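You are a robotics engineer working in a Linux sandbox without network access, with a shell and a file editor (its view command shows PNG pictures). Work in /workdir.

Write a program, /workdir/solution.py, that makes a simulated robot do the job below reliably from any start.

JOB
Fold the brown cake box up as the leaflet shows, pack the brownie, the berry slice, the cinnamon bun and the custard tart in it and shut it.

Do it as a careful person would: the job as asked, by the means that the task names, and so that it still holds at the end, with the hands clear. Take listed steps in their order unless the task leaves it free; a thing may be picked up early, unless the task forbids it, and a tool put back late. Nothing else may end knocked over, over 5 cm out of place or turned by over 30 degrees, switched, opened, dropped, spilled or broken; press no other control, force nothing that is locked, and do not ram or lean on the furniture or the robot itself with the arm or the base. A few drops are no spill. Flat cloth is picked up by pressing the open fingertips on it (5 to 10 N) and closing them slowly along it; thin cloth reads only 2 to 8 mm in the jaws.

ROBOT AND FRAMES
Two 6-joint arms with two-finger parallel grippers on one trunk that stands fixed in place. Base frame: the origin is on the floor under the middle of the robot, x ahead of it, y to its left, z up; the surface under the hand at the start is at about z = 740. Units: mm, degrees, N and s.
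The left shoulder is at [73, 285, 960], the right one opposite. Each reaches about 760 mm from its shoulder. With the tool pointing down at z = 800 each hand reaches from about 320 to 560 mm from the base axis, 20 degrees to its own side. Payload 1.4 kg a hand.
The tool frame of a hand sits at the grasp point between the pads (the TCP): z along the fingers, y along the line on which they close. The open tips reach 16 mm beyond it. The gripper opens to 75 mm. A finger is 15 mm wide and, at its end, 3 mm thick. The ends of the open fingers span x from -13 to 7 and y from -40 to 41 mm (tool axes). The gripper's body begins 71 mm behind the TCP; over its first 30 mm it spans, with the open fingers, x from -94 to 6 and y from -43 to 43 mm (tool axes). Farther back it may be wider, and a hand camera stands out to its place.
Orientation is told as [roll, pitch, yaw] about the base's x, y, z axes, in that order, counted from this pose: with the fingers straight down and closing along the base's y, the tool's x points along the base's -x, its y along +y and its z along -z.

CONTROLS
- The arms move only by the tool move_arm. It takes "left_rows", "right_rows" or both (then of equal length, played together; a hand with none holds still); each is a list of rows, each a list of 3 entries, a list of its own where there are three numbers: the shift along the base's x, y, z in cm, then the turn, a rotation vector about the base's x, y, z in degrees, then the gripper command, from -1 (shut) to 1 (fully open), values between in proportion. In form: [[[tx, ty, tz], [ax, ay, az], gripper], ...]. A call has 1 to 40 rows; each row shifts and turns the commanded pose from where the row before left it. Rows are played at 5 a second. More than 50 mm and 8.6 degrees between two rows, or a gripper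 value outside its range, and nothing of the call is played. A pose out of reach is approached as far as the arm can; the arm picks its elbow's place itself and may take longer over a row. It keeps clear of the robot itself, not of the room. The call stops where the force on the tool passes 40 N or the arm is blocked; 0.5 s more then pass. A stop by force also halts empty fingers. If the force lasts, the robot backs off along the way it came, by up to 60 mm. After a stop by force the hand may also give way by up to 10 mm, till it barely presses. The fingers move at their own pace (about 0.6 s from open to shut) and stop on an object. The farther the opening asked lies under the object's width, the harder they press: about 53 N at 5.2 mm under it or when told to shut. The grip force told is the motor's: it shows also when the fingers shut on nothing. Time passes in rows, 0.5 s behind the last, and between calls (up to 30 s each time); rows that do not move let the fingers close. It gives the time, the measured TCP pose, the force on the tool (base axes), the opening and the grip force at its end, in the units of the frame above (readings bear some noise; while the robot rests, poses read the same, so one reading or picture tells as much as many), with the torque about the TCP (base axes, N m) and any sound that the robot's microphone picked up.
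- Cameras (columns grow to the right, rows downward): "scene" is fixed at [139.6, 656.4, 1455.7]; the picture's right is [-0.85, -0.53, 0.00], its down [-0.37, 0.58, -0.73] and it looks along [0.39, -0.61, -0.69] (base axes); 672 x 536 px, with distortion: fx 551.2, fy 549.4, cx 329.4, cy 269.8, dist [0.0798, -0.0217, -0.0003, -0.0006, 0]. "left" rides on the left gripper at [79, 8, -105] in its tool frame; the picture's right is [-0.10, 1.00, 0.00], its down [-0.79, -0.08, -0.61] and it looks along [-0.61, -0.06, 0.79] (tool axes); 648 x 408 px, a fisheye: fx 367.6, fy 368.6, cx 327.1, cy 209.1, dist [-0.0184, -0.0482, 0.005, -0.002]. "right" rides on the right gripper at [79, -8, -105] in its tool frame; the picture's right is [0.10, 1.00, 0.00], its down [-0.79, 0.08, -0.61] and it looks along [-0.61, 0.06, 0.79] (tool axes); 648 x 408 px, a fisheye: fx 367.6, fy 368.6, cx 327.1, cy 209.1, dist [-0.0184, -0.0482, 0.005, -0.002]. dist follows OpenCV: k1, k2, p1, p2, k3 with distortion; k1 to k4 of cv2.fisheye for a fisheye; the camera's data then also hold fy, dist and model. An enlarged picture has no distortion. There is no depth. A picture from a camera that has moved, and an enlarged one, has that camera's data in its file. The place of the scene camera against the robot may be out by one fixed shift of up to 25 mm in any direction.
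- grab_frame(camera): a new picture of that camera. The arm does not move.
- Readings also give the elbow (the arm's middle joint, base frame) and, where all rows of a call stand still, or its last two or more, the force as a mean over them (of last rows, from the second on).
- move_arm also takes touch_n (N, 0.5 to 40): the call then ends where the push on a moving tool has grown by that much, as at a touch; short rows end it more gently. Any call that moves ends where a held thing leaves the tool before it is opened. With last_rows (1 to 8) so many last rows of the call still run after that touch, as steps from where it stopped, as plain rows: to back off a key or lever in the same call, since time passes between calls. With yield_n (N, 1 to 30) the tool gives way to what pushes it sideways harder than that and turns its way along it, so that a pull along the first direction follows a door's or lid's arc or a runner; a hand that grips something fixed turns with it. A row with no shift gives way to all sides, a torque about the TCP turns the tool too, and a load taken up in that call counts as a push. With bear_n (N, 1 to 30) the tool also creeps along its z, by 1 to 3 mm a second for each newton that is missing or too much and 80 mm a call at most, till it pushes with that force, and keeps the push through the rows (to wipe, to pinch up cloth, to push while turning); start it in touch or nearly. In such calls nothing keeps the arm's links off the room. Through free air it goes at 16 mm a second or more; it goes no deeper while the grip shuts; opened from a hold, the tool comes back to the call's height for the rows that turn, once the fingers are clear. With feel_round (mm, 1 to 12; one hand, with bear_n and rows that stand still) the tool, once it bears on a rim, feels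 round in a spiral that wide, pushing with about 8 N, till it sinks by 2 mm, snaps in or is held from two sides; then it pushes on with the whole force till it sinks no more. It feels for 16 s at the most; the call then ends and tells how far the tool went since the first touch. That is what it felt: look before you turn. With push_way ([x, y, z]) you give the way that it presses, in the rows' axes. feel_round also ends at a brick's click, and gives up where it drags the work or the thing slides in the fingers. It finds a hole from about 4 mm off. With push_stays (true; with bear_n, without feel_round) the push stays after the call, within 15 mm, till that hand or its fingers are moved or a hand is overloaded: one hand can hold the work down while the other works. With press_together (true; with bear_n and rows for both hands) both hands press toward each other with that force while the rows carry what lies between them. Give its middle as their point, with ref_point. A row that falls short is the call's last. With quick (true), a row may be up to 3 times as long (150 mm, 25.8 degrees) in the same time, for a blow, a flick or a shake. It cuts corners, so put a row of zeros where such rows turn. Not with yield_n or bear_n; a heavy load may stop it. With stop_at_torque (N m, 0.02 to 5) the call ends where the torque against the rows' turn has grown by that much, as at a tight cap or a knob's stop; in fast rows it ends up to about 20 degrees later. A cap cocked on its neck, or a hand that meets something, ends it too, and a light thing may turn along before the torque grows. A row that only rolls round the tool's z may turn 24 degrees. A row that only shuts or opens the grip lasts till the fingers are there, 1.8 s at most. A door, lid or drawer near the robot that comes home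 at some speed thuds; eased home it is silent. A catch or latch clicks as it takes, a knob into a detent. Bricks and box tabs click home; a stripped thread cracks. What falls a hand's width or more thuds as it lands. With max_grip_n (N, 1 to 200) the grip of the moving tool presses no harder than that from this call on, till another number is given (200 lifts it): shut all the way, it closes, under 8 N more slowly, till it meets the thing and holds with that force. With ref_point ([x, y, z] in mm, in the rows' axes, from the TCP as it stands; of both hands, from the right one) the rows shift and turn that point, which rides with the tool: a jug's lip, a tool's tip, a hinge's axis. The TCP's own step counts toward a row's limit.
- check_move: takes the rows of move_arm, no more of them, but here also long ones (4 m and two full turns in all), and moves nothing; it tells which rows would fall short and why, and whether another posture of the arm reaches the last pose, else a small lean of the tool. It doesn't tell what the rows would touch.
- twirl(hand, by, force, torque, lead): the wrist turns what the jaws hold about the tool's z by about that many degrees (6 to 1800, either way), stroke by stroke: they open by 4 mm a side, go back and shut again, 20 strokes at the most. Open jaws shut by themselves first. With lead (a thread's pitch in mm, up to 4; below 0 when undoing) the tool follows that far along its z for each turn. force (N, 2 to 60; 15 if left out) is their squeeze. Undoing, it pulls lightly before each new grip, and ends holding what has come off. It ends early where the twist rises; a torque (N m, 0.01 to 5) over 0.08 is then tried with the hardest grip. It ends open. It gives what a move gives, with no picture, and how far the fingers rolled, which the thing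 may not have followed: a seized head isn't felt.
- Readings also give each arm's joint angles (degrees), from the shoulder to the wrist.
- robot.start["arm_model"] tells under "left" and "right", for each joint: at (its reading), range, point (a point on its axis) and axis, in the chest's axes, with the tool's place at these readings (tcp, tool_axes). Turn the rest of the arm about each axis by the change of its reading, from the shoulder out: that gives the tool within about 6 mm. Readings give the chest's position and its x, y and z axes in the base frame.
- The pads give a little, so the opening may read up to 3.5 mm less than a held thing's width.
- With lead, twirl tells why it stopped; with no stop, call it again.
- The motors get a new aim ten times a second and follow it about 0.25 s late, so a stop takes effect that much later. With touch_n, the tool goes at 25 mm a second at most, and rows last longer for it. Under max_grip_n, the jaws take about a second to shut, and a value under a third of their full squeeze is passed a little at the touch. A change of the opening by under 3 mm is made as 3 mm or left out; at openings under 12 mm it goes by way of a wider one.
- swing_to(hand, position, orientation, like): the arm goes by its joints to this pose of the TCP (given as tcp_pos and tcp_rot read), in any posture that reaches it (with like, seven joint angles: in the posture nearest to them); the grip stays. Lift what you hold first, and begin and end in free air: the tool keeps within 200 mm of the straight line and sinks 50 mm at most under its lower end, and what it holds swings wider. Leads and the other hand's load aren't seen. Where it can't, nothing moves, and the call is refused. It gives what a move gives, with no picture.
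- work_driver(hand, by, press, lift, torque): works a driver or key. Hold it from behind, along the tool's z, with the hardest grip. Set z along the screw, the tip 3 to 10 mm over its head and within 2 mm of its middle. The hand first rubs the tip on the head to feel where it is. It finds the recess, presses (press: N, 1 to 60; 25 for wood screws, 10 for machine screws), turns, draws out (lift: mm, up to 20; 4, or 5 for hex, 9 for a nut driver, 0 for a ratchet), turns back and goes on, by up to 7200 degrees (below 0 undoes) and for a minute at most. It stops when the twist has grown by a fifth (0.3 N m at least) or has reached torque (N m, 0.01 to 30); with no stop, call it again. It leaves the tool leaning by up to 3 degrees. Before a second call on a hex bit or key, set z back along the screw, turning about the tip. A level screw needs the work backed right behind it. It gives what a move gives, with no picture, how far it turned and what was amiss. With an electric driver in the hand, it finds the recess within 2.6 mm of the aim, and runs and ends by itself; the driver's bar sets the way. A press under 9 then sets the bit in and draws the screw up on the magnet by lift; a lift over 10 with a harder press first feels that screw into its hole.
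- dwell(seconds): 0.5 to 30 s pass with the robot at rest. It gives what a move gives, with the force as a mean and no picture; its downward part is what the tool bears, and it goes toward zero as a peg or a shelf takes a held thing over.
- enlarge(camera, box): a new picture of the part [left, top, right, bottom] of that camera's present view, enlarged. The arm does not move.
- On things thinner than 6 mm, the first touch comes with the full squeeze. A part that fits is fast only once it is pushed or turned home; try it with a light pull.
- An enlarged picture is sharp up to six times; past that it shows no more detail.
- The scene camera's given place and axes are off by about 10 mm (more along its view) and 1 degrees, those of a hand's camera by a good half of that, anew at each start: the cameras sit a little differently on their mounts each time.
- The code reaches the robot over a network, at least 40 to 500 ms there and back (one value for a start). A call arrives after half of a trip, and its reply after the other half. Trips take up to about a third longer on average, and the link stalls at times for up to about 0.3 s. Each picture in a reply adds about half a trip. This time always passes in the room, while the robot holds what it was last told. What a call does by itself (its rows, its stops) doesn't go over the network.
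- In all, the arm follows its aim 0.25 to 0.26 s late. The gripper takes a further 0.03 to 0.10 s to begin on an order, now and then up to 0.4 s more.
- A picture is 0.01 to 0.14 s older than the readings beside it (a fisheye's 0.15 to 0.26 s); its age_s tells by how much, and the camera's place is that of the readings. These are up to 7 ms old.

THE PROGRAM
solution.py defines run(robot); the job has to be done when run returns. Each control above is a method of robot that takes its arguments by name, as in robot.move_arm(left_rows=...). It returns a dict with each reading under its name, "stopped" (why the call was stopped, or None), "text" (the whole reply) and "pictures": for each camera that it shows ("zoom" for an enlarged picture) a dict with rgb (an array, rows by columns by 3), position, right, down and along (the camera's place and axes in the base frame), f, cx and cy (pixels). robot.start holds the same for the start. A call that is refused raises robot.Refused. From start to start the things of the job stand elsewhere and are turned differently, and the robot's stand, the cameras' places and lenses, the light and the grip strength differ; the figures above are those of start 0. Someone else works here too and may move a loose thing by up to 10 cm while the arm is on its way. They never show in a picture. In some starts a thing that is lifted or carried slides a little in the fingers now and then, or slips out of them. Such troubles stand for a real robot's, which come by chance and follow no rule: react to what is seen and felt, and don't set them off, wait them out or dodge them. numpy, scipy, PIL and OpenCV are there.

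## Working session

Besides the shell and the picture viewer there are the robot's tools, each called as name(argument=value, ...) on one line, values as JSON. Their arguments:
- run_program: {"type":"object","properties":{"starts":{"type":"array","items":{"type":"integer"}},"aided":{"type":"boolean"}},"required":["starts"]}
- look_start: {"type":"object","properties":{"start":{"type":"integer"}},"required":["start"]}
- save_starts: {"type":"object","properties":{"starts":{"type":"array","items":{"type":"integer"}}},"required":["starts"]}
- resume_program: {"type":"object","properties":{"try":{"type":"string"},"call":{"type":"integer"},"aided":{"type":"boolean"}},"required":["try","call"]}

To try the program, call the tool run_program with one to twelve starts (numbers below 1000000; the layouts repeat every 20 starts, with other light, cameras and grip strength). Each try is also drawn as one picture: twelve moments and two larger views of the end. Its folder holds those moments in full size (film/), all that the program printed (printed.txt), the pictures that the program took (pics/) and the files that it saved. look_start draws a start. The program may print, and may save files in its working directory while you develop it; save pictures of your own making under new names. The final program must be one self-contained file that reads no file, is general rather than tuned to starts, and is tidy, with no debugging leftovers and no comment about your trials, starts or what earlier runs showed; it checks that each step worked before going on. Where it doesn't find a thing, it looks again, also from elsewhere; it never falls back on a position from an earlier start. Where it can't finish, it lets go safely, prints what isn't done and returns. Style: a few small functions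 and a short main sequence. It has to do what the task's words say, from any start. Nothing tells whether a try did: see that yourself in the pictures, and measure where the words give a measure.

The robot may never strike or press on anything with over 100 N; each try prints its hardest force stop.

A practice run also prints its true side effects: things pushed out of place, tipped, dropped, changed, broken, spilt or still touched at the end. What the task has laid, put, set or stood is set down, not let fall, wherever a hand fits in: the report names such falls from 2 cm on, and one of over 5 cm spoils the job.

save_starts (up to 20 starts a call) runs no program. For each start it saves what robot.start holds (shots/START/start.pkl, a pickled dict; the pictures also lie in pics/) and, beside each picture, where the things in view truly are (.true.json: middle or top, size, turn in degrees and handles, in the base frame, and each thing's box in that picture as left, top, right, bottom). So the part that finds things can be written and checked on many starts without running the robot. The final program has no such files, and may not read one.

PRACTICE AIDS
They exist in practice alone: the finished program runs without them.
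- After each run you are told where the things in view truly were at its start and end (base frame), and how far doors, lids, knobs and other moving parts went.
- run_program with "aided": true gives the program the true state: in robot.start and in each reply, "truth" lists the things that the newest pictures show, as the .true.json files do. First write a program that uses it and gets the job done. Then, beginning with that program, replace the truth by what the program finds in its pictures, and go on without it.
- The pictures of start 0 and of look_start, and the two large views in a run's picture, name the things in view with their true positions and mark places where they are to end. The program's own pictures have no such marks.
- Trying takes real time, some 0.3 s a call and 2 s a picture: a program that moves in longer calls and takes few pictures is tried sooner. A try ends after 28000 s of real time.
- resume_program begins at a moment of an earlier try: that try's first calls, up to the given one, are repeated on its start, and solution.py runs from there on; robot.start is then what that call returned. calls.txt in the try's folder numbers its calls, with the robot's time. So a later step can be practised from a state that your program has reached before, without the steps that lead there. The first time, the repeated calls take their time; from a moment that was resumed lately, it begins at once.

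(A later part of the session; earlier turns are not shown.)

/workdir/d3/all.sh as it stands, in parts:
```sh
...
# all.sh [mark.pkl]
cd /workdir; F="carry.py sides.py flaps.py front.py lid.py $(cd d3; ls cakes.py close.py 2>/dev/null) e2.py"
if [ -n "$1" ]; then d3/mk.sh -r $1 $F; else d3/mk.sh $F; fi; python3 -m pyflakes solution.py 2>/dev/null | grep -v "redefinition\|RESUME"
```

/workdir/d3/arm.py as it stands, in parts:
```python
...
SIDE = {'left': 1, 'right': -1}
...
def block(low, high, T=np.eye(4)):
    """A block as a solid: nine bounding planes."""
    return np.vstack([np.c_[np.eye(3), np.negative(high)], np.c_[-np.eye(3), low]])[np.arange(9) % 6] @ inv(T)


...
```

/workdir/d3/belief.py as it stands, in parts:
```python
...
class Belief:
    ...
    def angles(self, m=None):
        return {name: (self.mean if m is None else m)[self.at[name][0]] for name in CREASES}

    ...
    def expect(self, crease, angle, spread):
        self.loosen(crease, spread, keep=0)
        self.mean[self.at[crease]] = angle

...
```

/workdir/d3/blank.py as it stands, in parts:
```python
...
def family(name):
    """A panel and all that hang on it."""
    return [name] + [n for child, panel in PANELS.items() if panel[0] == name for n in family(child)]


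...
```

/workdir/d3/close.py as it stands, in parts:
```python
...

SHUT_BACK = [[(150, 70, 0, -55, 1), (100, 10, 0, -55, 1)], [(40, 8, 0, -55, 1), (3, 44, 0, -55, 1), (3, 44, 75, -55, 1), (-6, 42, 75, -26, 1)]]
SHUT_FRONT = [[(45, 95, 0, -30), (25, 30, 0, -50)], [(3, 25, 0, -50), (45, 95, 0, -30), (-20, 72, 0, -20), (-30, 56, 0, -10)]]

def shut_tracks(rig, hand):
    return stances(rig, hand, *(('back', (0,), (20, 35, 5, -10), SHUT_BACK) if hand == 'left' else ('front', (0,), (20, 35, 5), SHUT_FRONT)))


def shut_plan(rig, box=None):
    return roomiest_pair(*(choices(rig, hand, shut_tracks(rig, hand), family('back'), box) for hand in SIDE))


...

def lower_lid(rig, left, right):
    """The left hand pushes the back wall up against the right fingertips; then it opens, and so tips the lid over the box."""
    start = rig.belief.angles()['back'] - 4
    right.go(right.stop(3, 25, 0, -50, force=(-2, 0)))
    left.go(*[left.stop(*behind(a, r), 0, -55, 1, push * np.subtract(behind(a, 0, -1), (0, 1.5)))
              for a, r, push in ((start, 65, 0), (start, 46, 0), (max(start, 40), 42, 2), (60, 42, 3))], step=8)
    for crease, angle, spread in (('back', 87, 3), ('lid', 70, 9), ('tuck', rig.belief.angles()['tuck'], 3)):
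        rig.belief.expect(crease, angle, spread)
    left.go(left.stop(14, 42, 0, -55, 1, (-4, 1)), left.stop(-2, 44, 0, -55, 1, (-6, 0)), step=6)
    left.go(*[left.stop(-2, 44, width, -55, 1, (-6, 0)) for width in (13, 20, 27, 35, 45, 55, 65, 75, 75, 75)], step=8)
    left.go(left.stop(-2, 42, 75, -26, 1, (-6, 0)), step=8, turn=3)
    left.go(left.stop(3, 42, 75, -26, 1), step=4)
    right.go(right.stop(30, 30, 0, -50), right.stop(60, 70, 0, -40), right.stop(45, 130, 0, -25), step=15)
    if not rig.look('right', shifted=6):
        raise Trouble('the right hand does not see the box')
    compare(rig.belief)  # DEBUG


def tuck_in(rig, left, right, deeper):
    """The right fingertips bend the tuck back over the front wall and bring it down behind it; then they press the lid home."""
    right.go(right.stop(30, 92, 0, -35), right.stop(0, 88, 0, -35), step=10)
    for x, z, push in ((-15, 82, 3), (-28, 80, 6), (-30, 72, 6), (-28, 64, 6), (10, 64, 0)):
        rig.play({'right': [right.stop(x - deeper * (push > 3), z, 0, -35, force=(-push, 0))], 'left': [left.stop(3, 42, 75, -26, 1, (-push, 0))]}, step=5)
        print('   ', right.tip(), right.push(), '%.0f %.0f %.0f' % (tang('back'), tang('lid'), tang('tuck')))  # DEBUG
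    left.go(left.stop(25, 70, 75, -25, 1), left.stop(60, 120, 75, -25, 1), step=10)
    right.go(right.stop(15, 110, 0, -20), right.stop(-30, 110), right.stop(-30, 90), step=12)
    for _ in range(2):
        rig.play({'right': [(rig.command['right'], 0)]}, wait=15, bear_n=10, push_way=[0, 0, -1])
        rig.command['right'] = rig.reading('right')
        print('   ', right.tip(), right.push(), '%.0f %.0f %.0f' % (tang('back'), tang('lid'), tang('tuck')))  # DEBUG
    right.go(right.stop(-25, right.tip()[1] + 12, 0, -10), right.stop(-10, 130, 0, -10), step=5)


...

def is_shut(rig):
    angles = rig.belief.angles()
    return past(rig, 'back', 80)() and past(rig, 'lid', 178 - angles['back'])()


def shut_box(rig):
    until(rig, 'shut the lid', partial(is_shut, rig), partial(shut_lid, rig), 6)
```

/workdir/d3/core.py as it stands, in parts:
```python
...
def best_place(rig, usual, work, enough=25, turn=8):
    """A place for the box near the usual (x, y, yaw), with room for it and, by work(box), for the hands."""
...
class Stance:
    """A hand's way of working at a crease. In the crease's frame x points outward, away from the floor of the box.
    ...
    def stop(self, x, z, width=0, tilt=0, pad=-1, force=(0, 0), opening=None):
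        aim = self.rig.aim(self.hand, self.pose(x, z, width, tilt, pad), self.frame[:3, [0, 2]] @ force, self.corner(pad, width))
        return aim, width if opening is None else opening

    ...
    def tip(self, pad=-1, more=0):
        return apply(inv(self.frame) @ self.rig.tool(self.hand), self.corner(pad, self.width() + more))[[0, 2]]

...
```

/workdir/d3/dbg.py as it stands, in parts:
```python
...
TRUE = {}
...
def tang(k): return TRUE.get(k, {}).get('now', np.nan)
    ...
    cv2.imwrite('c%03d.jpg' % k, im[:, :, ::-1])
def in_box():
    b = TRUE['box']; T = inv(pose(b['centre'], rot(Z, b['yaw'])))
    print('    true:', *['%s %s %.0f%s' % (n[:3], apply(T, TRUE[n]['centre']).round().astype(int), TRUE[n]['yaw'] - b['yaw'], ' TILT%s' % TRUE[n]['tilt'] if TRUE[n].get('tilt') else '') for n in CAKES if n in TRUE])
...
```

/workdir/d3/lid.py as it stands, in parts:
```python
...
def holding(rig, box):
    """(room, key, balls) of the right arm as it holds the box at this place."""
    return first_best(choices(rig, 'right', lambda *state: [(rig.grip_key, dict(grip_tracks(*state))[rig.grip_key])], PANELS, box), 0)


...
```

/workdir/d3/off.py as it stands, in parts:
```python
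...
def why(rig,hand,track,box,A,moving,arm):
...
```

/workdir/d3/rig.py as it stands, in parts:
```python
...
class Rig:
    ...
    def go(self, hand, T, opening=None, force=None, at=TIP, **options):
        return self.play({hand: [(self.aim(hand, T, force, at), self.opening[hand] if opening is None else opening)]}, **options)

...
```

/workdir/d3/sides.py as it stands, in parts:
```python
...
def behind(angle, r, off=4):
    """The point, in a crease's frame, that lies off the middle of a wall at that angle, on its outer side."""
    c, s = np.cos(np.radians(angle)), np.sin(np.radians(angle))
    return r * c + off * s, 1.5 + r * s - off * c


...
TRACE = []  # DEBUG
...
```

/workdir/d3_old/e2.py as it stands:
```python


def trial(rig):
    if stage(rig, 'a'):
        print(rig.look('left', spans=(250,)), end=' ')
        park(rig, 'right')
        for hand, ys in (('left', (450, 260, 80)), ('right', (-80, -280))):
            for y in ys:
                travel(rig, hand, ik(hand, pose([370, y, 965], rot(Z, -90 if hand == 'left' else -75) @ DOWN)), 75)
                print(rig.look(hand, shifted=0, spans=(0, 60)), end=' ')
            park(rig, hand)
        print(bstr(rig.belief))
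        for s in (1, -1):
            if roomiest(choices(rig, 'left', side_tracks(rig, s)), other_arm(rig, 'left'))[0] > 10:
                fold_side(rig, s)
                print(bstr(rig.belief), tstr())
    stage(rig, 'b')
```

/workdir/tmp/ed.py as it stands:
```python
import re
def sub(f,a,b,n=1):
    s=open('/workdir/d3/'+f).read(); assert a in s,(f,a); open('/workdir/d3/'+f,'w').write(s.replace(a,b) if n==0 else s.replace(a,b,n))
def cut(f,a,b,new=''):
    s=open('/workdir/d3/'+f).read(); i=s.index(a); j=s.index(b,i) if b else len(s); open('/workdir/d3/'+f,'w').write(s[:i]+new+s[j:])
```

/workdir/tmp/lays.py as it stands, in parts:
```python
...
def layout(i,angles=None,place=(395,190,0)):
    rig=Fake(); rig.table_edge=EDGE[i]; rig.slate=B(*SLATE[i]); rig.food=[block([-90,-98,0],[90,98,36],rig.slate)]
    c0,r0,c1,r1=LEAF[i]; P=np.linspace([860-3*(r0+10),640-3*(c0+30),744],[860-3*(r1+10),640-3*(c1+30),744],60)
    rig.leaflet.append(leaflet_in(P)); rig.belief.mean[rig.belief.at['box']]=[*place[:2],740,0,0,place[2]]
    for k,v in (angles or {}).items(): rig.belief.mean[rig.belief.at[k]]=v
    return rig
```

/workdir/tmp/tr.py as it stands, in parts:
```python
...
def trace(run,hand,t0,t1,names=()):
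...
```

View /workdir/tmp/m.jpg

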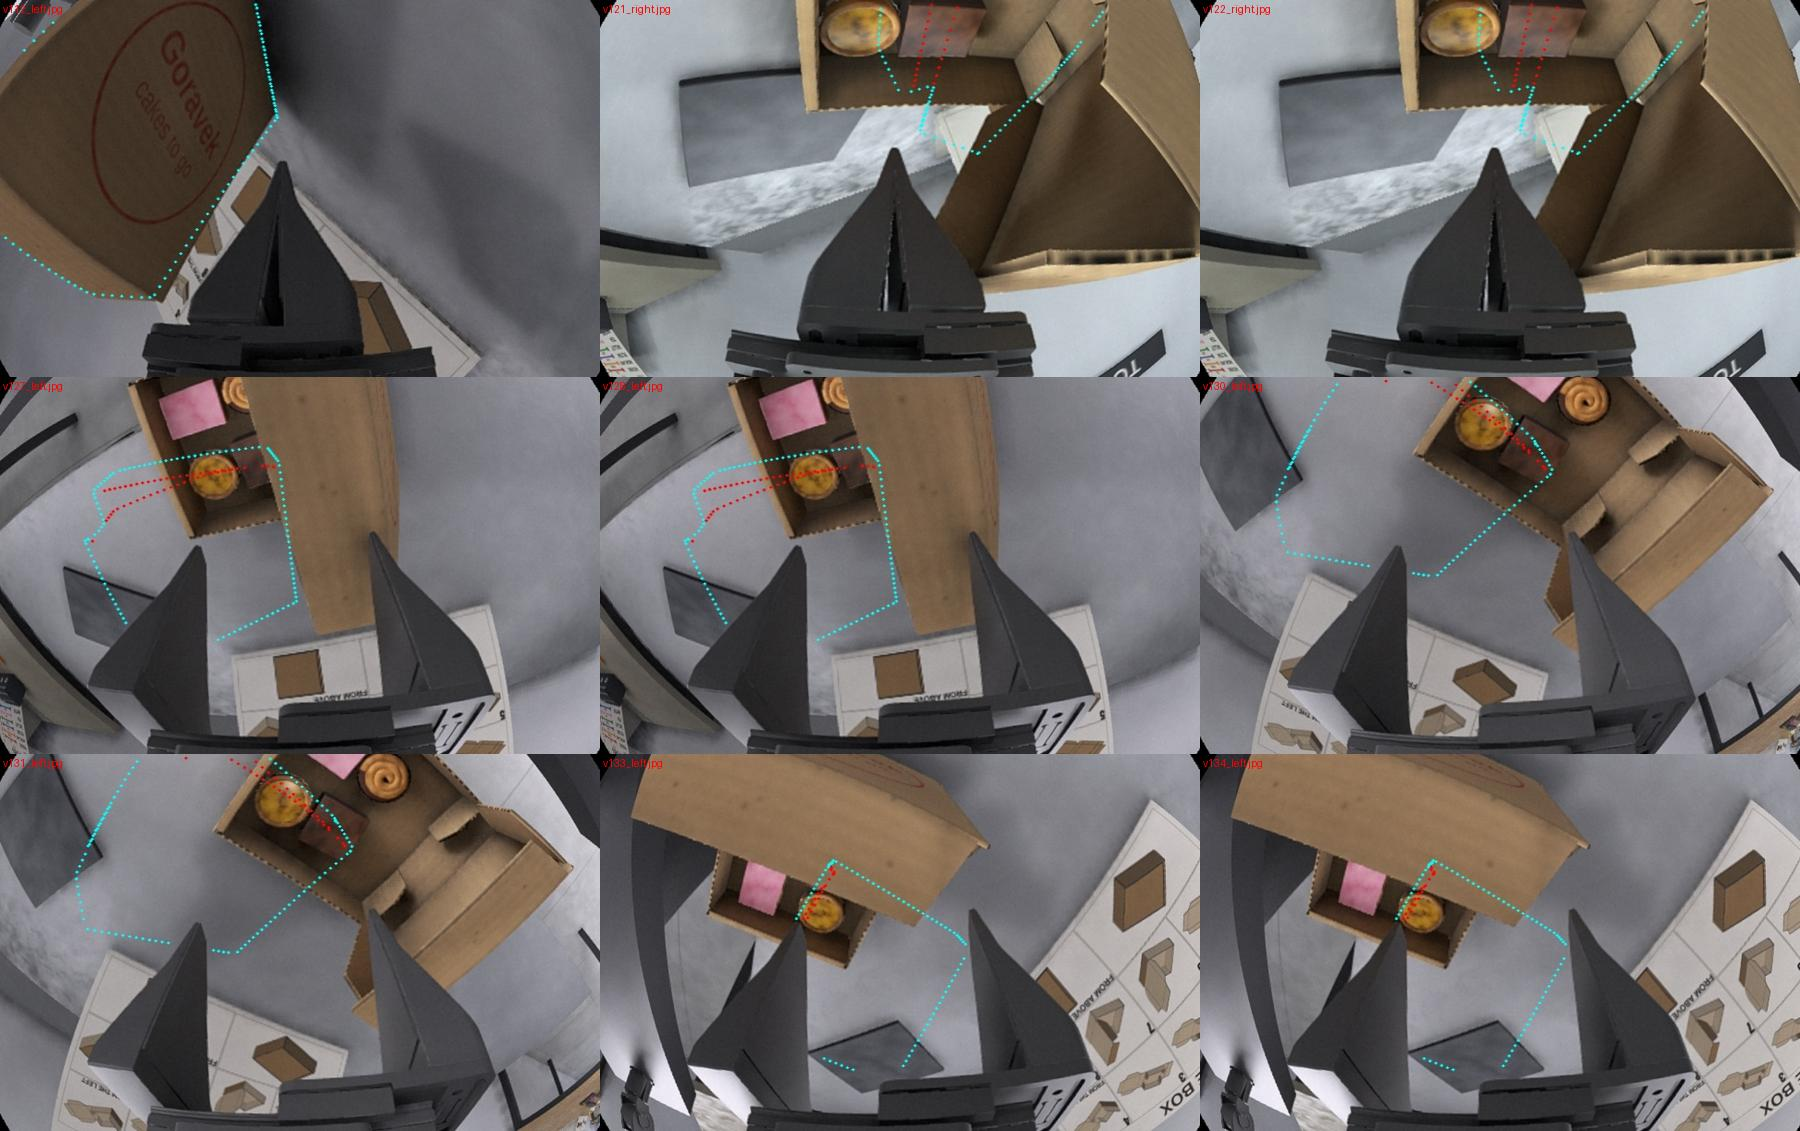

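```bash
cd /workdir && python3 - <<'E'
exec(open('tmp/ed.py').read())
cut('close.py',"SHUT_BACK =","def shut_tracks",'''SHUT_BACK = [[(150, 70, 0, -55, 1), (100, 10, 0, -55, 1)], [(40, 8, 0, -55, 1), (0, 40, 0, -55, 1)],
             [(85, 30, 75, -63, 1), (0, 39, 75, -63, 1), (-2, 41, 75, -26, 1)]]
SHUT_FRONT = [[(45, 95, 0, -30), (25, 32, 0, -50)], [(3, 30, 0, -50), (45, 95, 0, -30), (-20, 72, 0, -20), (-30, 56, 0, -10)]]


''')
cut('close.py',"def lower_lid","    right.go(right.stop(30, 30",'''def lower_lid(rig, left, right):
    """The left hand pushes the back wall up against the right fingertips: first shut, and then open, to tip the lid over the box."""
    start = rig.belief.angles()['back'] - 4
    right.go(right.stop(3, 30, 0, -50, force=(-2, 0)))
    arc = [left.stop(*behind(a, r), 0, -55, 1, push * np.subtract(behind(a, 0, -1), (0, 1.5)))
           for a, r, push in ((start, 65, 0), (start, 46, 0), (max(start, 40), 44, 2), (60, 42, 3), (76, 41, 4), (98, 40, 6))]
    left.go(*arc, *arc[-2:1:-1], left.stop(85, 30, 0, -55, 1), step=7)
    TRACE[:] = ['   ']; trace(rig, left, right)  # DEBUG
    left.go(left.stop(*SHUT_BACK[2][0]), wait=3)
    for crease, angle, spread in (('back', 87, 3), ('lid', 72, 8), ('tuck', rig.belief.angles()['tuck'], 3)):
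        rig.belief.expect(crease, angle, spread)
    left.go(*[left.stop(x, z, 75, -63, 1, (-push, 0)) for x, z, push in ((45, 34, 0), (20, 39, 3), (-2, 39, 6))], step=6)
    trace(rig, left, right)  # DEBUG
    left.go(left.stop(-2, 40, 75, -26, 1, (-6, 0)), step=8, turn=3)
    trace(rig, left, right)  # DEBUG
    left.go(left.stop(3, 41, 75, -26, 1), step=4)
    trace(rig, left, right); print(*TRACE)  # DEBUG
''')
sub('close.py',"left.stop(3, 42, 75","left.stop(3, 41, 75")
sub('close.py',"        print('   ', right.tip(), right.push(), '%.0f %.0f %.0f' % (tang('back'), tang('lid'), tang('tuck')))  # DEBUG\n    left.go","        trace(rig, left, right)  # DEBUG\n    left.go")
sub('close.py',"        print('   ', right.tip(), right.push(), '%.0f %.0f %.0f' % (tang('back'), tang('lid'), tang('tuck')))  # DEBUG\n","        trace(rig, left, right)  # DEBUG\n    print(*TRACE)  # DEBUG\n")
sub('close.py',"    right.go(right.stop(30, 92","    TRACE[:] = ['   ']  # DEBUG\n    right.go(right.stop(30, 92")
cut('close.py',"    try:\n        lower_lid","def is_shut",'''    likely = (('back', 48, 9), ('lid', 52, 9), ('tuck', 62, 6))
    try:
        lower_lid(rig, left, right)
        tuck_in(rig, *(Stance(rig, s.hand, rig.belief.box(), s.crease, 0, s.c, s.lean) for s in (left, right)), (0, 5, 9)[attempt % 3])
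        likely = (('back', 75, 14), ('lid', 78, 14), ('tuck', 72, 5))
    finally:
        rig.busy.clear()
        for crease, angle, spread in likely:
            rig.belief.expect(crease, angle, spread)


''')
sub('close.py',"def shut_box(rig):\n","def shut_box(rig):\n    rig.food = [block([-95, -95, 0], [95, 95, 10], rig.slate)]\n")
sub('dbg.py',"def in_box():","""def trace(rig, l, r):
    TRACE.append('| L%d,%d %d R%d,%d %d: %.0f/%.0f/%.0f%s' % (*l.tip(1), l.push()[0], *r.tip(), r.push()[0], tang('back'), tang('lid'), tang('tuck'), ' TILT%s' % TRUE['box']['tilt'] if TRUE['box'].get('tilt') else ''))
def in_box():""")
E
cat > tmp/o4.py <<'E'
import os
os.environ['MODS']='geo arm blank eye belief rig core survey carry sides flaps front lid cakes close'
exec(open('d3/off.py').read()); exec(open('tmp/lays.py').read())
base={('side',-1):90,('side',1):90,'front':90,'rim':82,'inner':98,**{('ear',s,t):90 for s in(-1,1) for t in (-1,1)},'back':20,'lid':48,('wing',-1):97,('wing',1):97,'tuck':60}
for i in range(int(sys.argv[1]),20,2):
    rig=layout(i,base,(400,90,-25)); rig.food=[block([-95, -95, 0], [95, 95, 10], rig.slate)]; rig.grip_key=(30,0,-1); t=time.time()
    box=best_place(rig,(390,130,5),lambda box:min(shut_plan(rig,box)[0],holding(rig,box)[0]),13)
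    p=shut_plan(rig,box); A=rig.belief.angles()
    print(i,p,'%.0fs'%(time.time()-t),[why(rig,h,dict(shut_tracks(rig,h)(box,A))[k],box,A,family('back'),np.array([[0,0,0,1.]])) for h,k in zip(SIDE,p[1:])])
E
python3 tmp/o4.py 0 > tmp/a.txt & python3 tmp/o4.py 1 > tmp/b.txt; wait; cat tmp/a.txt tmp/b.txt | paste - - | sed 's/np.float64//'
```

```text
  place room 3 [410. 105.  -3.]	0 ((2.7055465299255417), (0, 1, 20), (0, -1, 35)) 2s ['table 29@1.0', 'card 3@1.0']
  place room 3 [410. 105.  -3.]	2 ((2.7055465299255417), (0, 1, 20), (0, -1, 35)) 2s ['table 29@1.0', 'card 3@1.0']
  place room 3 [410. 105.  -3.]	4 ((2.7055465299255417), (0, 1, 35), (0, -1, 35)) 2s ['table 24@1.0', 'card 3@1.0 body 20@0.1']
  place room 3 [410. 130. -11.]	6 ((2.705546529925414), (0, 1, 20), (0, -1, 35)) 1s ['j4 28@0.0 table 29@1.0', 'card 3@1.0 body 18@1.0']
  place room 3 [410. 105.  -3.]	8 ((2.7055465299255417), (0, 1, 20), (0, -1, 35)) 2s ['table 29@1.0', 'card 3@1.0']
  place room 3 [410. 105.  -3.]	10 ((2.7055465299255417), (0, 1, 20), (0, -1, 35)) 2s ['table 29@1.0', 'card 3@1.0']
  place room 3 [410. 105.  -3.]	12 ((2.7055465299255417), (0, 1, 20), (0, -1, 35)) 2s ['table 29@1.0', 'card 3@1.0']
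  place room 3 [410. 105.  -3.]	14 ((2.7055465299255417), (0, 1, 20), (0, -1, 35)) 2s ['table 29@1.0', 'card 3@1.0']
  place room 3 [410. 105.  -3.]	16 ((2.7055465299255417), (0, 1, 20), (0, -1, 35)) 2s ['table 29@1.0', 'card 3@1.0']
  place room 3 [410. 105.  -3.]	18 ((2.7055465299255417), (0, 1, 20), (0, -1, 35)) 2s ['table 29@1.0', 'card 3@1.0']
  place room 3 [410. 105.  -3.]	1 ((2.7055465299255417), (0, 1, 20), (0, -1, 35)) 2s ['table 29@1.0', 'card 3@1.0']
  place room 3 [410. 105.  -3.]	3 ((2.7055465299255417), (0, 1, 20), (0, -1, 35)) 2s ['table 29@1.0', 'card 3@1.0']
  place room 3 [410. 105.  -3.]	5 ((2.7055465299255417), (0, 1, 20), (0, -1, 35)) 1s ['table 29@1.0', 'card 3@1.0']
  place room 3 [410. 105.  -3.]	7 ((2.7055465299255417), (0, 1, 20), (0, -1, 35)) 2s ['table 29@1.0', 'card 3@1.0']
  place room 3 [410. 105.  -3.]	9 ((2.7055465299255417), (0, 1, 20), (0, -1, 35)) 2s ['table 29@1.0', 'card 3@1.0']
  place room 3 [410. 105.  -3.]	11 ((2.7055465299255417), (0, 1, 20), (0, -1, 35)) 2s ['table 29@1.0', 'card 3@1.0']
  place room 3 [410. 105.  -3.]	13 ((2.7055465299255417), (0, 1, 20), (0, -1, 35)) 2s ['table 29@1.0', 'card 3@1.0']
  place room 3 [410. 105.  -3.]	15 ((2.7055465299255417), (0, 1, 20), (0, -1, 35)) 2s ['table 29@1.0', 'card 3@1.0']
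  place room 3 [410. 105.  -3.]	17 ((2.7055465299255417), (0, 1, 20), (0, -1, 35)) 2s ['table 29@1.0', 'card 3@1.0 body 18@1.0']
  place room 3 [410. 105.  -3.]	19 ((2.7055465299255417), (0, 1, 20), (0, -1, 35)) 2s ['table 29@1.0', 'card 3@1.0']
```

```bash
cd /workdir; wc -l d3/*.py; cat d3/all.sh; cat d3/close.py; cat d3/e2.py
```

```text
    96 d3/arm.py
   139 d3/belief.py
   113 d3/blank.py
   164 d3/cakes.py
    92 d3/carry.py
    88 d3/close.py
   236 d3/core.py
   104 d3/dbg.py
    15 d3/e1.py
    19 d3/e2.py
    40 d3/e3.py
    91 d3/eye.py
    78 d3/flaps.py
    94 d3/front.py
   109 d3/geo.py
   110 d3/lid.py
    49 d3/off.py
   134 d3/rig.py
    50 d3/shut.py
    86 d3/sides.py
   131 d3/survey.py
  2038 total
#!/bin/bash
# all.sh [mark.pkl]
cd /workdir; F="carry.py sides.py flaps.py front.py lid.py $(cd d3; ls cakes.py close.py 2>/dev/null) e2.py"
if [ -n "$1" ]; then d3/mk.sh -r $1 $F; else d3/mk.sh $F; fi; python3 -m pyflakes solution.py 2>/dev/null | grep -v "redefinition\|RESUME"


# ---------------------------------------------------------------- shutting the box

SHUT_BACK = [[(150, 70, 0, -55, 1), (100, 10, 0, -55, 1)], [(40, 8, 0, -55, 1), (0, 40, 0, -55, 1)],
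             [(85, 30, 75, -63, 1), (0, 39, 75, -63, 1), (-2, 41, 75, -26, 1)]]
SHUT_FRONT = [[(45, 95, 0, -30), (25, 32, 0, -50)], [(3, 30, 0, -50), (45, 95, 0, -30), (-20, 72, 0, -20), (-30, 56, 0, -10)]]


def shut_tracks(rig, hand):
    return stances(rig, hand, *(('back', (0,), (20, 35, 5, -10), SHUT_BACK) if hand == 'left' else ('front', (0,), (20, 35, 5), SHUT_FRONT)))


def shut_plan(rig, box=None):
    return roomiest_pair(*(choices(rig, hand, shut_tracks(rig, hand), family('back'), box) for hand in SIDE))


def come_to(rig, hand, crease, key):
    come, _ = approach(rig, hand, shut_tracks(rig, hand), key)
    follow(rig, hand, come, step=20)
    rig.busy.add(hand)
    return Stance(rig, hand, rig.belief.box(), crease, *key)


def lower_lid(rig, left, right):
    """The left hand pushes the back wall up against the right fingertips: first shut, and then open, to tip the lid over the box."""
    start = rig.belief.angles()['back'] - 4
    right.go(right.stop(3, 30, 0, -50, force=(-2, 0)))
    arc = [left.stop(*behind(a, r), 0, -55, 1, push * np.subtract(behind(a, 0, -1), (0, 1.5)))
           for a, r, push in ((start, 65, 0), (start, 46, 0), (max(start, 40), 44, 2), (60, 42, 3), (76, 41, 4), (98, 40, 6))]
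    left.go(*arc, *arc[-2:1:-1], left.stop(85, 30, 0, -55, 1), step=7)
    TRACE[:] = ['   ']; trace(rig, left, right)  # DEBUG
    left.go(left.stop(*SHUT_BACK[2][0]), wait=3)
    for crease, angle, spread in (('back', 87, 3), ('lid', 72, 8), ('tuck', rig.belief.angles()['tuck'], 3)):
        rig.belief.expect(crease, angle, spread)
    left.go(*[left.stop(x, z, 75, -63, 1, (-push, 0)) for x, z, push in ((45, 34, 0), (20, 39, 3), (-2, 39, 6))], step=6)
    trace(rig, left, right)  # DEBUG
    left.go(left.stop(-2, 40, 75, -26, 1, (-6, 0)), step=8, turn=3)
    trace(rig, left, right)  # DEBUG
    left.go(left.stop(3, 41, 75, -26, 1), step=4)
    trace(rig, left, right); print(*TRACE)  # DEBUG
    right.go(right.stop(30, 30, 0, -50), right.stop(60, 70, 0, -40), right.stop(45, 130, 0, -25), step=15)
    if not rig.look('right', shifted=6):
        raise Trouble('the right hand does not see the box')
    compare(rig.belief)  # DEBUG


def tuck_in(rig, left, right, deeper):
    """The right fingertips bend the tuck back over the front wall and bring it down behind it; then they press the lid home."""
    TRACE[:] = ['   ']  # DEBUG
    right.go(right.stop(30, 92, 0, -35), right.stop(0, 88, 0, -35), step=10)
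    for x, z, push in ((-15, 82, 3), (-28, 80, 6), (-30, 72, 6), (-28, 64, 6), (10, 64, 0)):
        rig.play({'right': [right.stop(x - deeper * (push > 3), z, 0, -35, force=(-push, 0))], 'left': [left.stop(3, 41, 75, -26, 1, (-push, 0))]}, step=5)
        trace(rig, left, right)  # DEBUG
    left.go(left.stop(25, 70, 75, -25, 1), left.stop(60, 120, 75, -25, 1), step=10)
    right.go(right.stop(15, 110, 0, -20), right.stop(-30, 110), right.stop(-30, 90), step=12)
    for _ in range(2):
        rig.play({'right': [(rig.command['right'], 0)]}, wait=15, bear_n=10, push_way=[0, 0, -1])
        rig.command['right'] = rig.reading('right')
        trace(rig, left, right)  # DEBUG
    print(*TRACE)  # DEBUG
    right.go(right.stop(-25, right.tip()[1] + 12, 0, -10), right.stop(-10, 130, 0, -10), step=5)


def shut_lid(rig, attempt):
    if shut_plan(rig)[0] < 10:
        shift_box(rig, (390, 130, 5), lambda box: shut_plan(rig, box)[0])
    keys = needs_room(shut_plan(rig))
    right, left = come_to(rig, 'right', 'front', keys[1]), come_to(rig, 'left', 'back', keys[0])
    likely = (('back', 48, 9), ('lid', 52, 9), ('tuck', 62, 6))
    try:
        lower_lid(rig, left, right)
        tuck_in(rig, *(Stance(rig, s.hand, rig.belief.box(), s.crease, 0, s.c, s.lean) for s in (left, right)), (0, 5, 9)[attempt % 3])
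        likely = (('back', 75, 14), ('lid', 78, 14), ('tuck', 72, 5))
    finally:
        rig.busy.clear()
        for crease, angle, spread in likely:
            rig.belief.expect(crease, angle, spread)


def is_shut(rig):
    angles = rig.belief.angles()
    return past(rig, 'back', 80)() and past(rig, 'lid', 178 - angles['back'])()


def shut_box(rig):
    rig.food = [block([-95, -95, 0], [95, 95, 10], rig.slate)]
    until(rig, 'shut the lid', partial(is_shut, rig), partial(shut_lid, rig), 6)


def trial(rig):
    if stage(rig, 'a'):
        survey(rig)
        raise_sides(rig)
    if stage(rig, 'b'):
        fold_ears(rig)
    if stage(rig, 'c'):
        raise_front(rig)
    if stage(rig, 'd'):
        raise_lid(rig)
    if stage(rig, 'e'):
        fold_lid_flaps(rig)
    if stage(rig, 'f'):
        pack_cakes(rig)
    if stage(rig, 'g'):
        shut_box(rig)
    stage(rig, 'h')
```

```bash
cd /workdir; cat d3/geo.py d3/blank.py d3/rig.py
```

```text
import re
from copy import deepcopy
from functools import partial
from itertools import product

import cv2
import numpy as np
from scipy.spatial.transform import Rotation

X, Y, Z = np.eye(3)
DOWN = np.diag([-1.0, 1.0, -1.0])
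inv = np.linalg.inv


def unit(v):
    return np.asarray(v, float) / (np.linalg.norm(v, axis=-1, keepdims=True) + 1e-12)


def pose(p=(0, 0, 0), R=np.eye(3)):
    T = np.eye(4)
    T[:3, :3], T[:3, 3] = R, p
    return T


def rot(axis, deg):
    return cv2.Rodrigues(unit(axis) * np.radians(deg))[0]


def hinge(at, axis, deg):
    """The motion that turns things about a line."""
    R = rot(axis, deg)
    return pose(np.asarray(at, float) - R @ at, R)


def twist(x):
    """The small motion given by a shift (mm) and a rotation vector (degrees)."""
    return pose(x[:3], cv2.Rodrigues(np.radians(x[3:6]))[0])


def untwist(T):
    return np.r_[T[:3, 3], Rotation.from_matrix(T[:3, :3]).as_rotvec(degrees=True)]


def apply(T, P):
    return np.asarray(P, float) @ T[:3, :3].T + T[:3, 3]


def camera_pose(pic):
    return pose(pic['position'], np.column_stack([pic['right'], pic['down'], pic['along']]))


def project(pic, P):
    """Pixels of points given in a fisheye camera's axes."""
    k, r = pic['dist'], np.hypot(P[..., 0], P[..., 1]) + 1e-9
    t = np.minimum(np.arctan2(r, P[..., 2]), 1.3)
    d = t * (1 + k[0] * t**2 + k[1] * t**4 + k[2] * t**6 + k[3] * t**8)
    return P[..., :2] * (d / r)[..., None] * [pic['f'], pic['fy']] + [pic['cx'], pic['cy']]


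def rays(pic, uv):
    """Unit rays, in the camera's axes, through these pixels."""
    t = np.linspace(0, 1.28, 300)
    reach = (project(pic, np.c_[np.sin(t), 0 * t, np.cos(t)])[:, 0] - pic['cx']) / pic['f']
    xy = (np.asarray(uv, float) - [pic['cx'], pic['cy']]) / [pic['f'], pic['fy']]
    r = np.linalg.norm(xy, axis=-1, keepdims=True) + 1e-9
    a = np.interp(r, np.maximum.accumulate(reach), t)
    return np.concatenate([xy / r * np.sin(a), np.cos(a)], -1)


def sample(img, uv):
    uv = np.asarray(uv, np.float32)
    flat = uv.reshape(len(uv), -1, 2)
    out = cv2.remap(img, flat[..., 0], flat[..., 1], cv2.INTER_LINEAR, borderMode=cv2.BORDER_REPLICATE)
    return out.reshape(uv.shape[:-1] + img.shape[2:])


def along(line, step):
    """Evenly spaced points on a polyline, and its direction at each."""
    pts, ways = [], []
    for a, b in zip(line[:-1], line[1:]):
        n = max(1, round(np.linalg.norm(b - a) / step))
        pts += [a + (b - a) * (i + 0.5) / n for i in range(n)]
        ways += [unit(b - a)] * n
    return np.array(pts), np.array(ways)


def image_normals(pic, P, ways):
    uv = project(pic, P)
    t = project(pic, P + 0.1 * ways) - uv
    return uv, t[:, ::-1] * [1, -1] / (np.linalg.norm(t, axis=1, keepdims=True) + 1e-12)


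def best_step(response, s):
    """Place and height of the peak in each row, where nearer peaks count for more."""
    i = np.argmax((response * (1 - 0.4 * np.abs(s) / s[-1]))[:, 1:-1], axis=1) + 1
    a, b, c = (response[np.arange(len(i)), i + k] for k in (-1, 0, 1))
    return s[i] + np.clip((a - c) / np.minimum(2 * (a - 2 * b + c), -1e-6), -1, 1), b


def grown(mask, by):
    """A mask widened by so many cells, or narrowed if that is negative."""
    disc = cv2.getStructuringElement(cv2.MORPH_ELLIPSE, (2 * abs(by) + 1,) * 2)
    return (cv2.dilate if by > 0 else cv2.erode)(mask.astype(np.uint8), disc) > 0


def patches(mask):
    """The connected parts of a mask, the largest first."""
    count, labels = cv2.connectedComponents(mask.astype(np.uint8))
    return sorted((labels == i for i in range(1, count)), key=lambda patch: -patch.sum())


# ---------------------------------------------------------------- the box
# The box's frame lies on the table under the middle of its floor: x toward the right side, y toward the lid.

CARD = 3.0


def blank_panels():
    """name: (parent, a point of the crease, the crease's axis, outline) on the flat blank."""
    def both(*half):
        return list(half) + [(-u, v) for u, v in half[::-1]]

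    panels = {'floor': (None, None, None, both((86.5, -91.5), (86.5, 91.5))),
              'front': ('floor', (0, -91.5), -X, both((87.9, -142.5), (87.9, -91.5))),
              'rim': ('front', (0, -142.5), -X, both((83.7, -149.5), (83.7, -142.5))),
              'inner': ('rim', (0, -149.5), -X, both((80.9, -198.3), (83.5, -149.5))),
              'back': ('floor', (0, 91.5), X, both((86.6, 91.5), (86.6, 142.8))),
              'lid': ('back', (0, 142.8), X, both((82.8, 142.8), (82.8, 315.8))),
              'tuck': ('lid', (0, 315.8), X, both((77.3, 315.8), (65.9, 358.5)))}
    ear = [(90, 88.3), (135.8, 88.3), (135.8, 127.3), (125.4, 147), (90, 147)]
    wing = [(82.3, 148.9), (91.7, 151), (100.7, 156.6), (108.6, 166.7), (125.5, 196.6), (125.5, 292.4), (82.3, 309.1)]
    for s in (-1, 1):
        def mirror(outline, t=1):
            return [(s * u, t * v) for u, v in outline][::s * t]

        side = mirror([(86.5, -88.3), (137.7, -88.3), (137.7, 88.3), (86.5, 88.3)])
        panels['side', s] = ('floor', (s * 86.5, 0), -s * Y, side)
        panels['ear', s, -1] = (('side', s), (0, -88.3), -X, mirror(ear, -1))
        panels['ear', s, 1] = (('side', s), (0, 88.3), X, mirror(ear))
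        panels['wing', s] = ('lid', (s * 82.3, 0), -s * Y, mirror(wing))
        panels['tab', s] = ('inner', (0, -198.3), -X, mirror([(32.1, -201.3), (63.3, -201.3), (64.8, -198.3), (30.2, -198.3)]))
    return panels


PANELS = blank_panels()


def folded(angles):
    """For each panel the motion that takes it from the flat blank to its place at these crease angles."""
    places = {}
    for name, (parent, at, axis, _) in PANELS.items():
        places[name] = places[parent] @ hinge([*at, CARD / 2], axis, angles.get(name, 0)) if parent else np.eye(4)
    return places


def panel_shape(outline):
    """A panel's bounding planes, and points and directions along its edges."""
    o = np.array(outline + outline[:1], float)
    out = np.array([unit([b[1] - a[1], a[0] - b[0], 0]) for a, b in zip(o, o[1:])])
    planes = np.vstack([np.c_[out, -(out[:, :2] * o[:-1]).sum(1)], [[0, 0, 1, -CARD]], [[0, 0, -1, 0]] * (9 - len(o))])
    edges = [along(np.c_[o, np.full(len(o), z)], 7) for z in (0, CARD)]
    return planes, np.vstack([e[0] for e in edges]), np.vstack([e[1] for e in edges])


SHAPES = {name: panel_shape(panel[3]) for name, panel in PANELS.items()}
EDGE_OWNER = np.concatenate([[i] * len(shape[1]) for i, shape in enumerate(SHAPES.values())])
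EDGE_POINTS, EDGE_WAYS = (np.vstack([shape[k] for shape in SHAPES.values()]) for k in (1, 2))


def cast(places, directions):
    """Distance to the first card that each ray from the origin meets, and a number for the face met."""
    planes = np.array([SHAPES[name][0] @ inv(T) for name, T in places.items()], np.float32)
    slope = np.einsum('nk,pfk->npf', directions.astype(np.float32), planes[..., :3])
    t = -planes[..., 3] / np.where(np.abs(slope) < 1e-9, 1e-9, slope)
    entries = np.where(slope < 0, t, -np.inf)
    near = entries.max(2)
    near[(near > np.where(slope < 0, np.inf, t).min(2)) | (near < 0)] = np.inf
    n, first = np.arange(len(near)), near.argmin(1)
    return near[n, first], np.round(planes[first, entries[n, first].argmax(1), :3] @ [5, 11, 17])


def edge_points(places, which=slice(None)):
    T = np.array(list(places.values()))[EDGE_OWNER[which]]
    return np.einsum('nij,nj->ni', T[:, :3, :3], EDGE_POINTS[which]) + T[:, :3, 3], np.einsum('nij,nj->ni', T[:, :3, :3], EDGE_WAYS[which])


def family(name):
    """A panel and all that hang on it."""
    return [name] + [n for child, panel in PANELS.items() if panel[0] == name for n in family(child)]


def wall_of(name):
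    """The wall that a panel hangs on."""
    return name if PANELS[name][0] == 'floor' else wall_of(PANELS[name][0])


def families(names):
    return [member for name in names for member in family(name)]


def owned_by(names):
    return np.isin(EDGE_OWNER, [list(PANELS).index(name) for name in names])


def visible_edges(pic, places):
    """The edge points that show in a picture: index, pixel, normal, and whether they lie on the box's outline."""
    P, ways = edge_points(places)
    uv, n = image_normals(pic, P, ways)
    rows, cols = pic['rgb'].shape[:2]
    i = np.flatnonzero((uv > 3).all(1) & (uv < [cols - 4, rows - 4]).all(1) & (P[:, 2] > 0.35 * np.linalg.norm(P, axis=1)))
    i = i[pic['clear'][uv[i, 1].astype(int), uv[i, 0].astype(int)]]
    far = np.linalg.norm(P[i], axis=1)
    i = i[cast(places, P[i] / far[:, None])[0] > far - 0.7]
    if not len(i):
        return i, uv[i], n[i], i > 0
    da, db = (cast(places, rays(pic, uv[i] + s * n[i]))[0] for s in (0.7, -0.7))
    wide = [np.isinf(cast(places, rays(pic, uv[i] + s * n[i]))[0]) for s in (4, -4)]
    outline = (np.isinf(da) & wide[0] & np.isfinite(db)) | (np.isinf(db) & wide[1] & np.isfinite(da))
    n[i[np.isinf(db)]] *= -1
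    inside = np.isfinite(da + db) & ~wide[0] & ~wide[1] & (np.abs(np.minimum(da, 1e6) - np.minimum(db, 1e6)) > 8)
    keep = outline | inside
    return i[keep], uv[i[keep]], n[i[keep]], outline[keep]


# ---------------------------------------------------------------- the robot

TIP = np.array([0, 0, 16.0])


class Trouble(Exception):
    """A step did not work."""


class Rig:
    """The robot, moved by where its hands truly are."""

    def __init__(self, robot):
        self.robot, self.last, self.belief = robot, robot.start, Belief()
        self.command = {hand: self.reading(hand) for hand in SIDE}
        self.opening = {hand: 75.0 for hand in SIDE}
        self.told = {hand: inv(self.reading(hand)) @ camera_pose(robot.start['pictures'][hand]) for hand in SIDE}
        self.mount, self.looked_from = {}, dict(self.command)
        self.leaflet, self.food, self.cakes, self.table_edge, self.slate, self.view = [], [], {}, 0, None, None
        self.busy, self.clicks, self.grip_key, self.grasp = set(), 0, None, None

    def reading(self, hand):
        return pose(self.last[hand + '_tcp_pos'], Rotation.from_euler('xyz', self.last[hand + '_tcp_rot'], degrees=True).as_matrix() @ DOWN)

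    def joints(self, hand):
        return np.delete(np.array(self.last[hand + '_joint angles'], float), 2)

    def width(self, hand):
        return min(75.0, self.last[hand + '_width'])

    def tool(self, hand):
        """Where the tool truly is."""
        return self.reading(hand) @ twist(self.belief.error(hand, self.joints(hand)) @ self.belief.mean)

    def joints_for(self, hand, T):
        q = ik(hand, T)
        for _ in range(2):
            if np.isnan(q[0]):
                raise Trouble(f'the {hand} hand cannot reach {T[:3, 3].round()}')
            q = ik(hand, T @ inv(twist(self.belief.error(hand, q) @ self.belief.mean)))
        if np.isnan(q[0]):
            raise Trouble(f'the {hand} hand cannot reach {T[:3, 3].round()}')
        return q

    def aim(self, hand, T, force=None, at=TIP):
        """The pose to command so that the soft arm comes to T, pushing with that force at that point of the tool."""
        q = self.joints_for(hand, T)
        return fk(hand, q if force is None else q + torques(hand, q, force, at) / STIFFNESS)

    def steps(self, hand, way, step, turn):
        """Divides a list of (commanded pose, opening) into rows' worth."""
        steps, last = [], self.command[hand]
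        for T, opening in way:
            shift, spin = T[:3, 3] - last[:3, 3], untwist(T @ inv(last))[3:]
            n = int(max(np.linalg.norm(shift) / step, np.linalg.norm(spin) / turn)) + 1
            steps += [(pose(last[:3, 3] + shift * i / n, twist(np.r_[0, 0, 0, spin * i / n])[:3, :3] @ last[:3, :3]), opening) for i in range(1, n + 1)]
            last = T
        return steps

    def row(self, hand, T, opening):
        shift, spin = T[:3, 3] - self.command[hand][:3, 3], untwist(T @ inv(self.command[hand]))[3:]
        self.command[hand], self.opening[hand] = T, opening
        return [(shift / 10).tolist(), spin.tolist(), float(np.clip(opening / 37.5 - 1, -1, 1))]

    def play(self, ways, step=40, turn=8, wait=0, **options):
        """Moves one hand or both along their ways; false if that was stopped."""
        while ways:
            steps = {hand: self.steps(hand, way, step, turn) for hand, way in ways.items()}
            count = max(map(len, steps.values())) + wait
            steps = {hand: s + s[-1:] * (count - len(s)) for hand, s in steps.items()}
            self.last = self.robot.move_arm(**{hand + '_rows': [self.row(hand, *s) for s in steps[hand][:40]] for hand in steps}, **options)
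            note(self, ways)  # DEBUG
            self.clicks += self.last['text'].count('click')
            played, stopped = 40, self.last['stopped']
            if stopped:
                self.command.update({hand: self.reading(hand) for hand in ways})
                if 'left the tool' not in str(stopped):
                    return False
                played = int(re.search(r'stopped in row (\d+)', self.last['text'])[1]) - 1
            ways, wait = {hand: s[played:] for hand, s in steps.items() if s[played:]}, 0
        return True

    def go(self, hand, T, opening=None, force=None, at=TIP, **options):
        return self.play({hand: [(self.aim(hand, T, force, at), self.opening[hand] if opening is None else opening)]}, **options)

    def grip(self, hand, opening, **options):
        return self.play({hand: [(self.command[hand], opening)]}, **options)

    def settle(self, hand, T, within=0.8):
        """Takes up what the joints' friction leaves of a move through free air."""
        for _ in range(4):
            if np.linalg.norm(apply(self.tool(hand), TIP) - apply(T, TIP)) < within:
                break
            q = ik(hand, self.command[hand]) + self.joints_for(hand, T) - ik(hand, self.reading(hand))
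            if np.isnan(q[0]) or not self.play({hand: [(fk(hand, q), self.opening[hand])]}):
                break

    def push(self, hand):
        return -np.array(self.last[hand + '_ft_force'])

    def picture(self, hand):
        """A new picture, and the function that gives its camera's true pose from the belief's mean."""
        self.last = {**self.last, **self.robot.grab_frame(camera=hand)}
        pic, other = prepare(self.last['pictures'][hand]), OTHER[hand]
        if hand not in self.mount:
            self.mount[hand] = camera_in_hand(pic, self.told[hand], self.width(hand))
        read, error = camera_pose(pic) @ inv(self.told[hand]), self.belief.error(hand, self.joints(hand))
        keep = 0.9 * np.exp(-np.linalg.norm(untwist(inv(self.looked_from[hand]) @ read) / [150, 150, 150, 40, 40, 40]))
        self.belief.loosen((hand, 'slack'), SLACK * np.sqrt(1 - keep**2), keep)
        self.looked_from[hand] = read

        def camera(mean):
            return read @ twist(error @ mean) @ self.mount[hand]

        body = np.vstack([balls(other, self.joints(other), self.width(other)), CHEST])
        body[:, :3] = apply(inv(camera(self.belief.mean)), body[:, :3])
        hide_robot(pic, self.mount[hand], self.width(hand), body)
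        return pic, camera

    def look(self, hand, shifted=3.0, spans=(0, 130)):
        """Brings the belief up to date with a picture of the box, which may have shifted. False if it is not found."""
        pic, camera = self.picture(hand)
        self.belief.loosen('box', np.array([1, 1, 0, 0, 0, 0.4]) * shifted)
        for span in spans:
            belief = deepcopy(self.belief)
            found = belief.update(pic, camera, span)
            noted(self, hand, pic, camera, belief, span)  # DEBUG
            if found:
                self.belief.mean, self.belief.cov = belief.mean, belief.cov
                break
        self.view = pic, camera(self.belief.mean)
        return found
```

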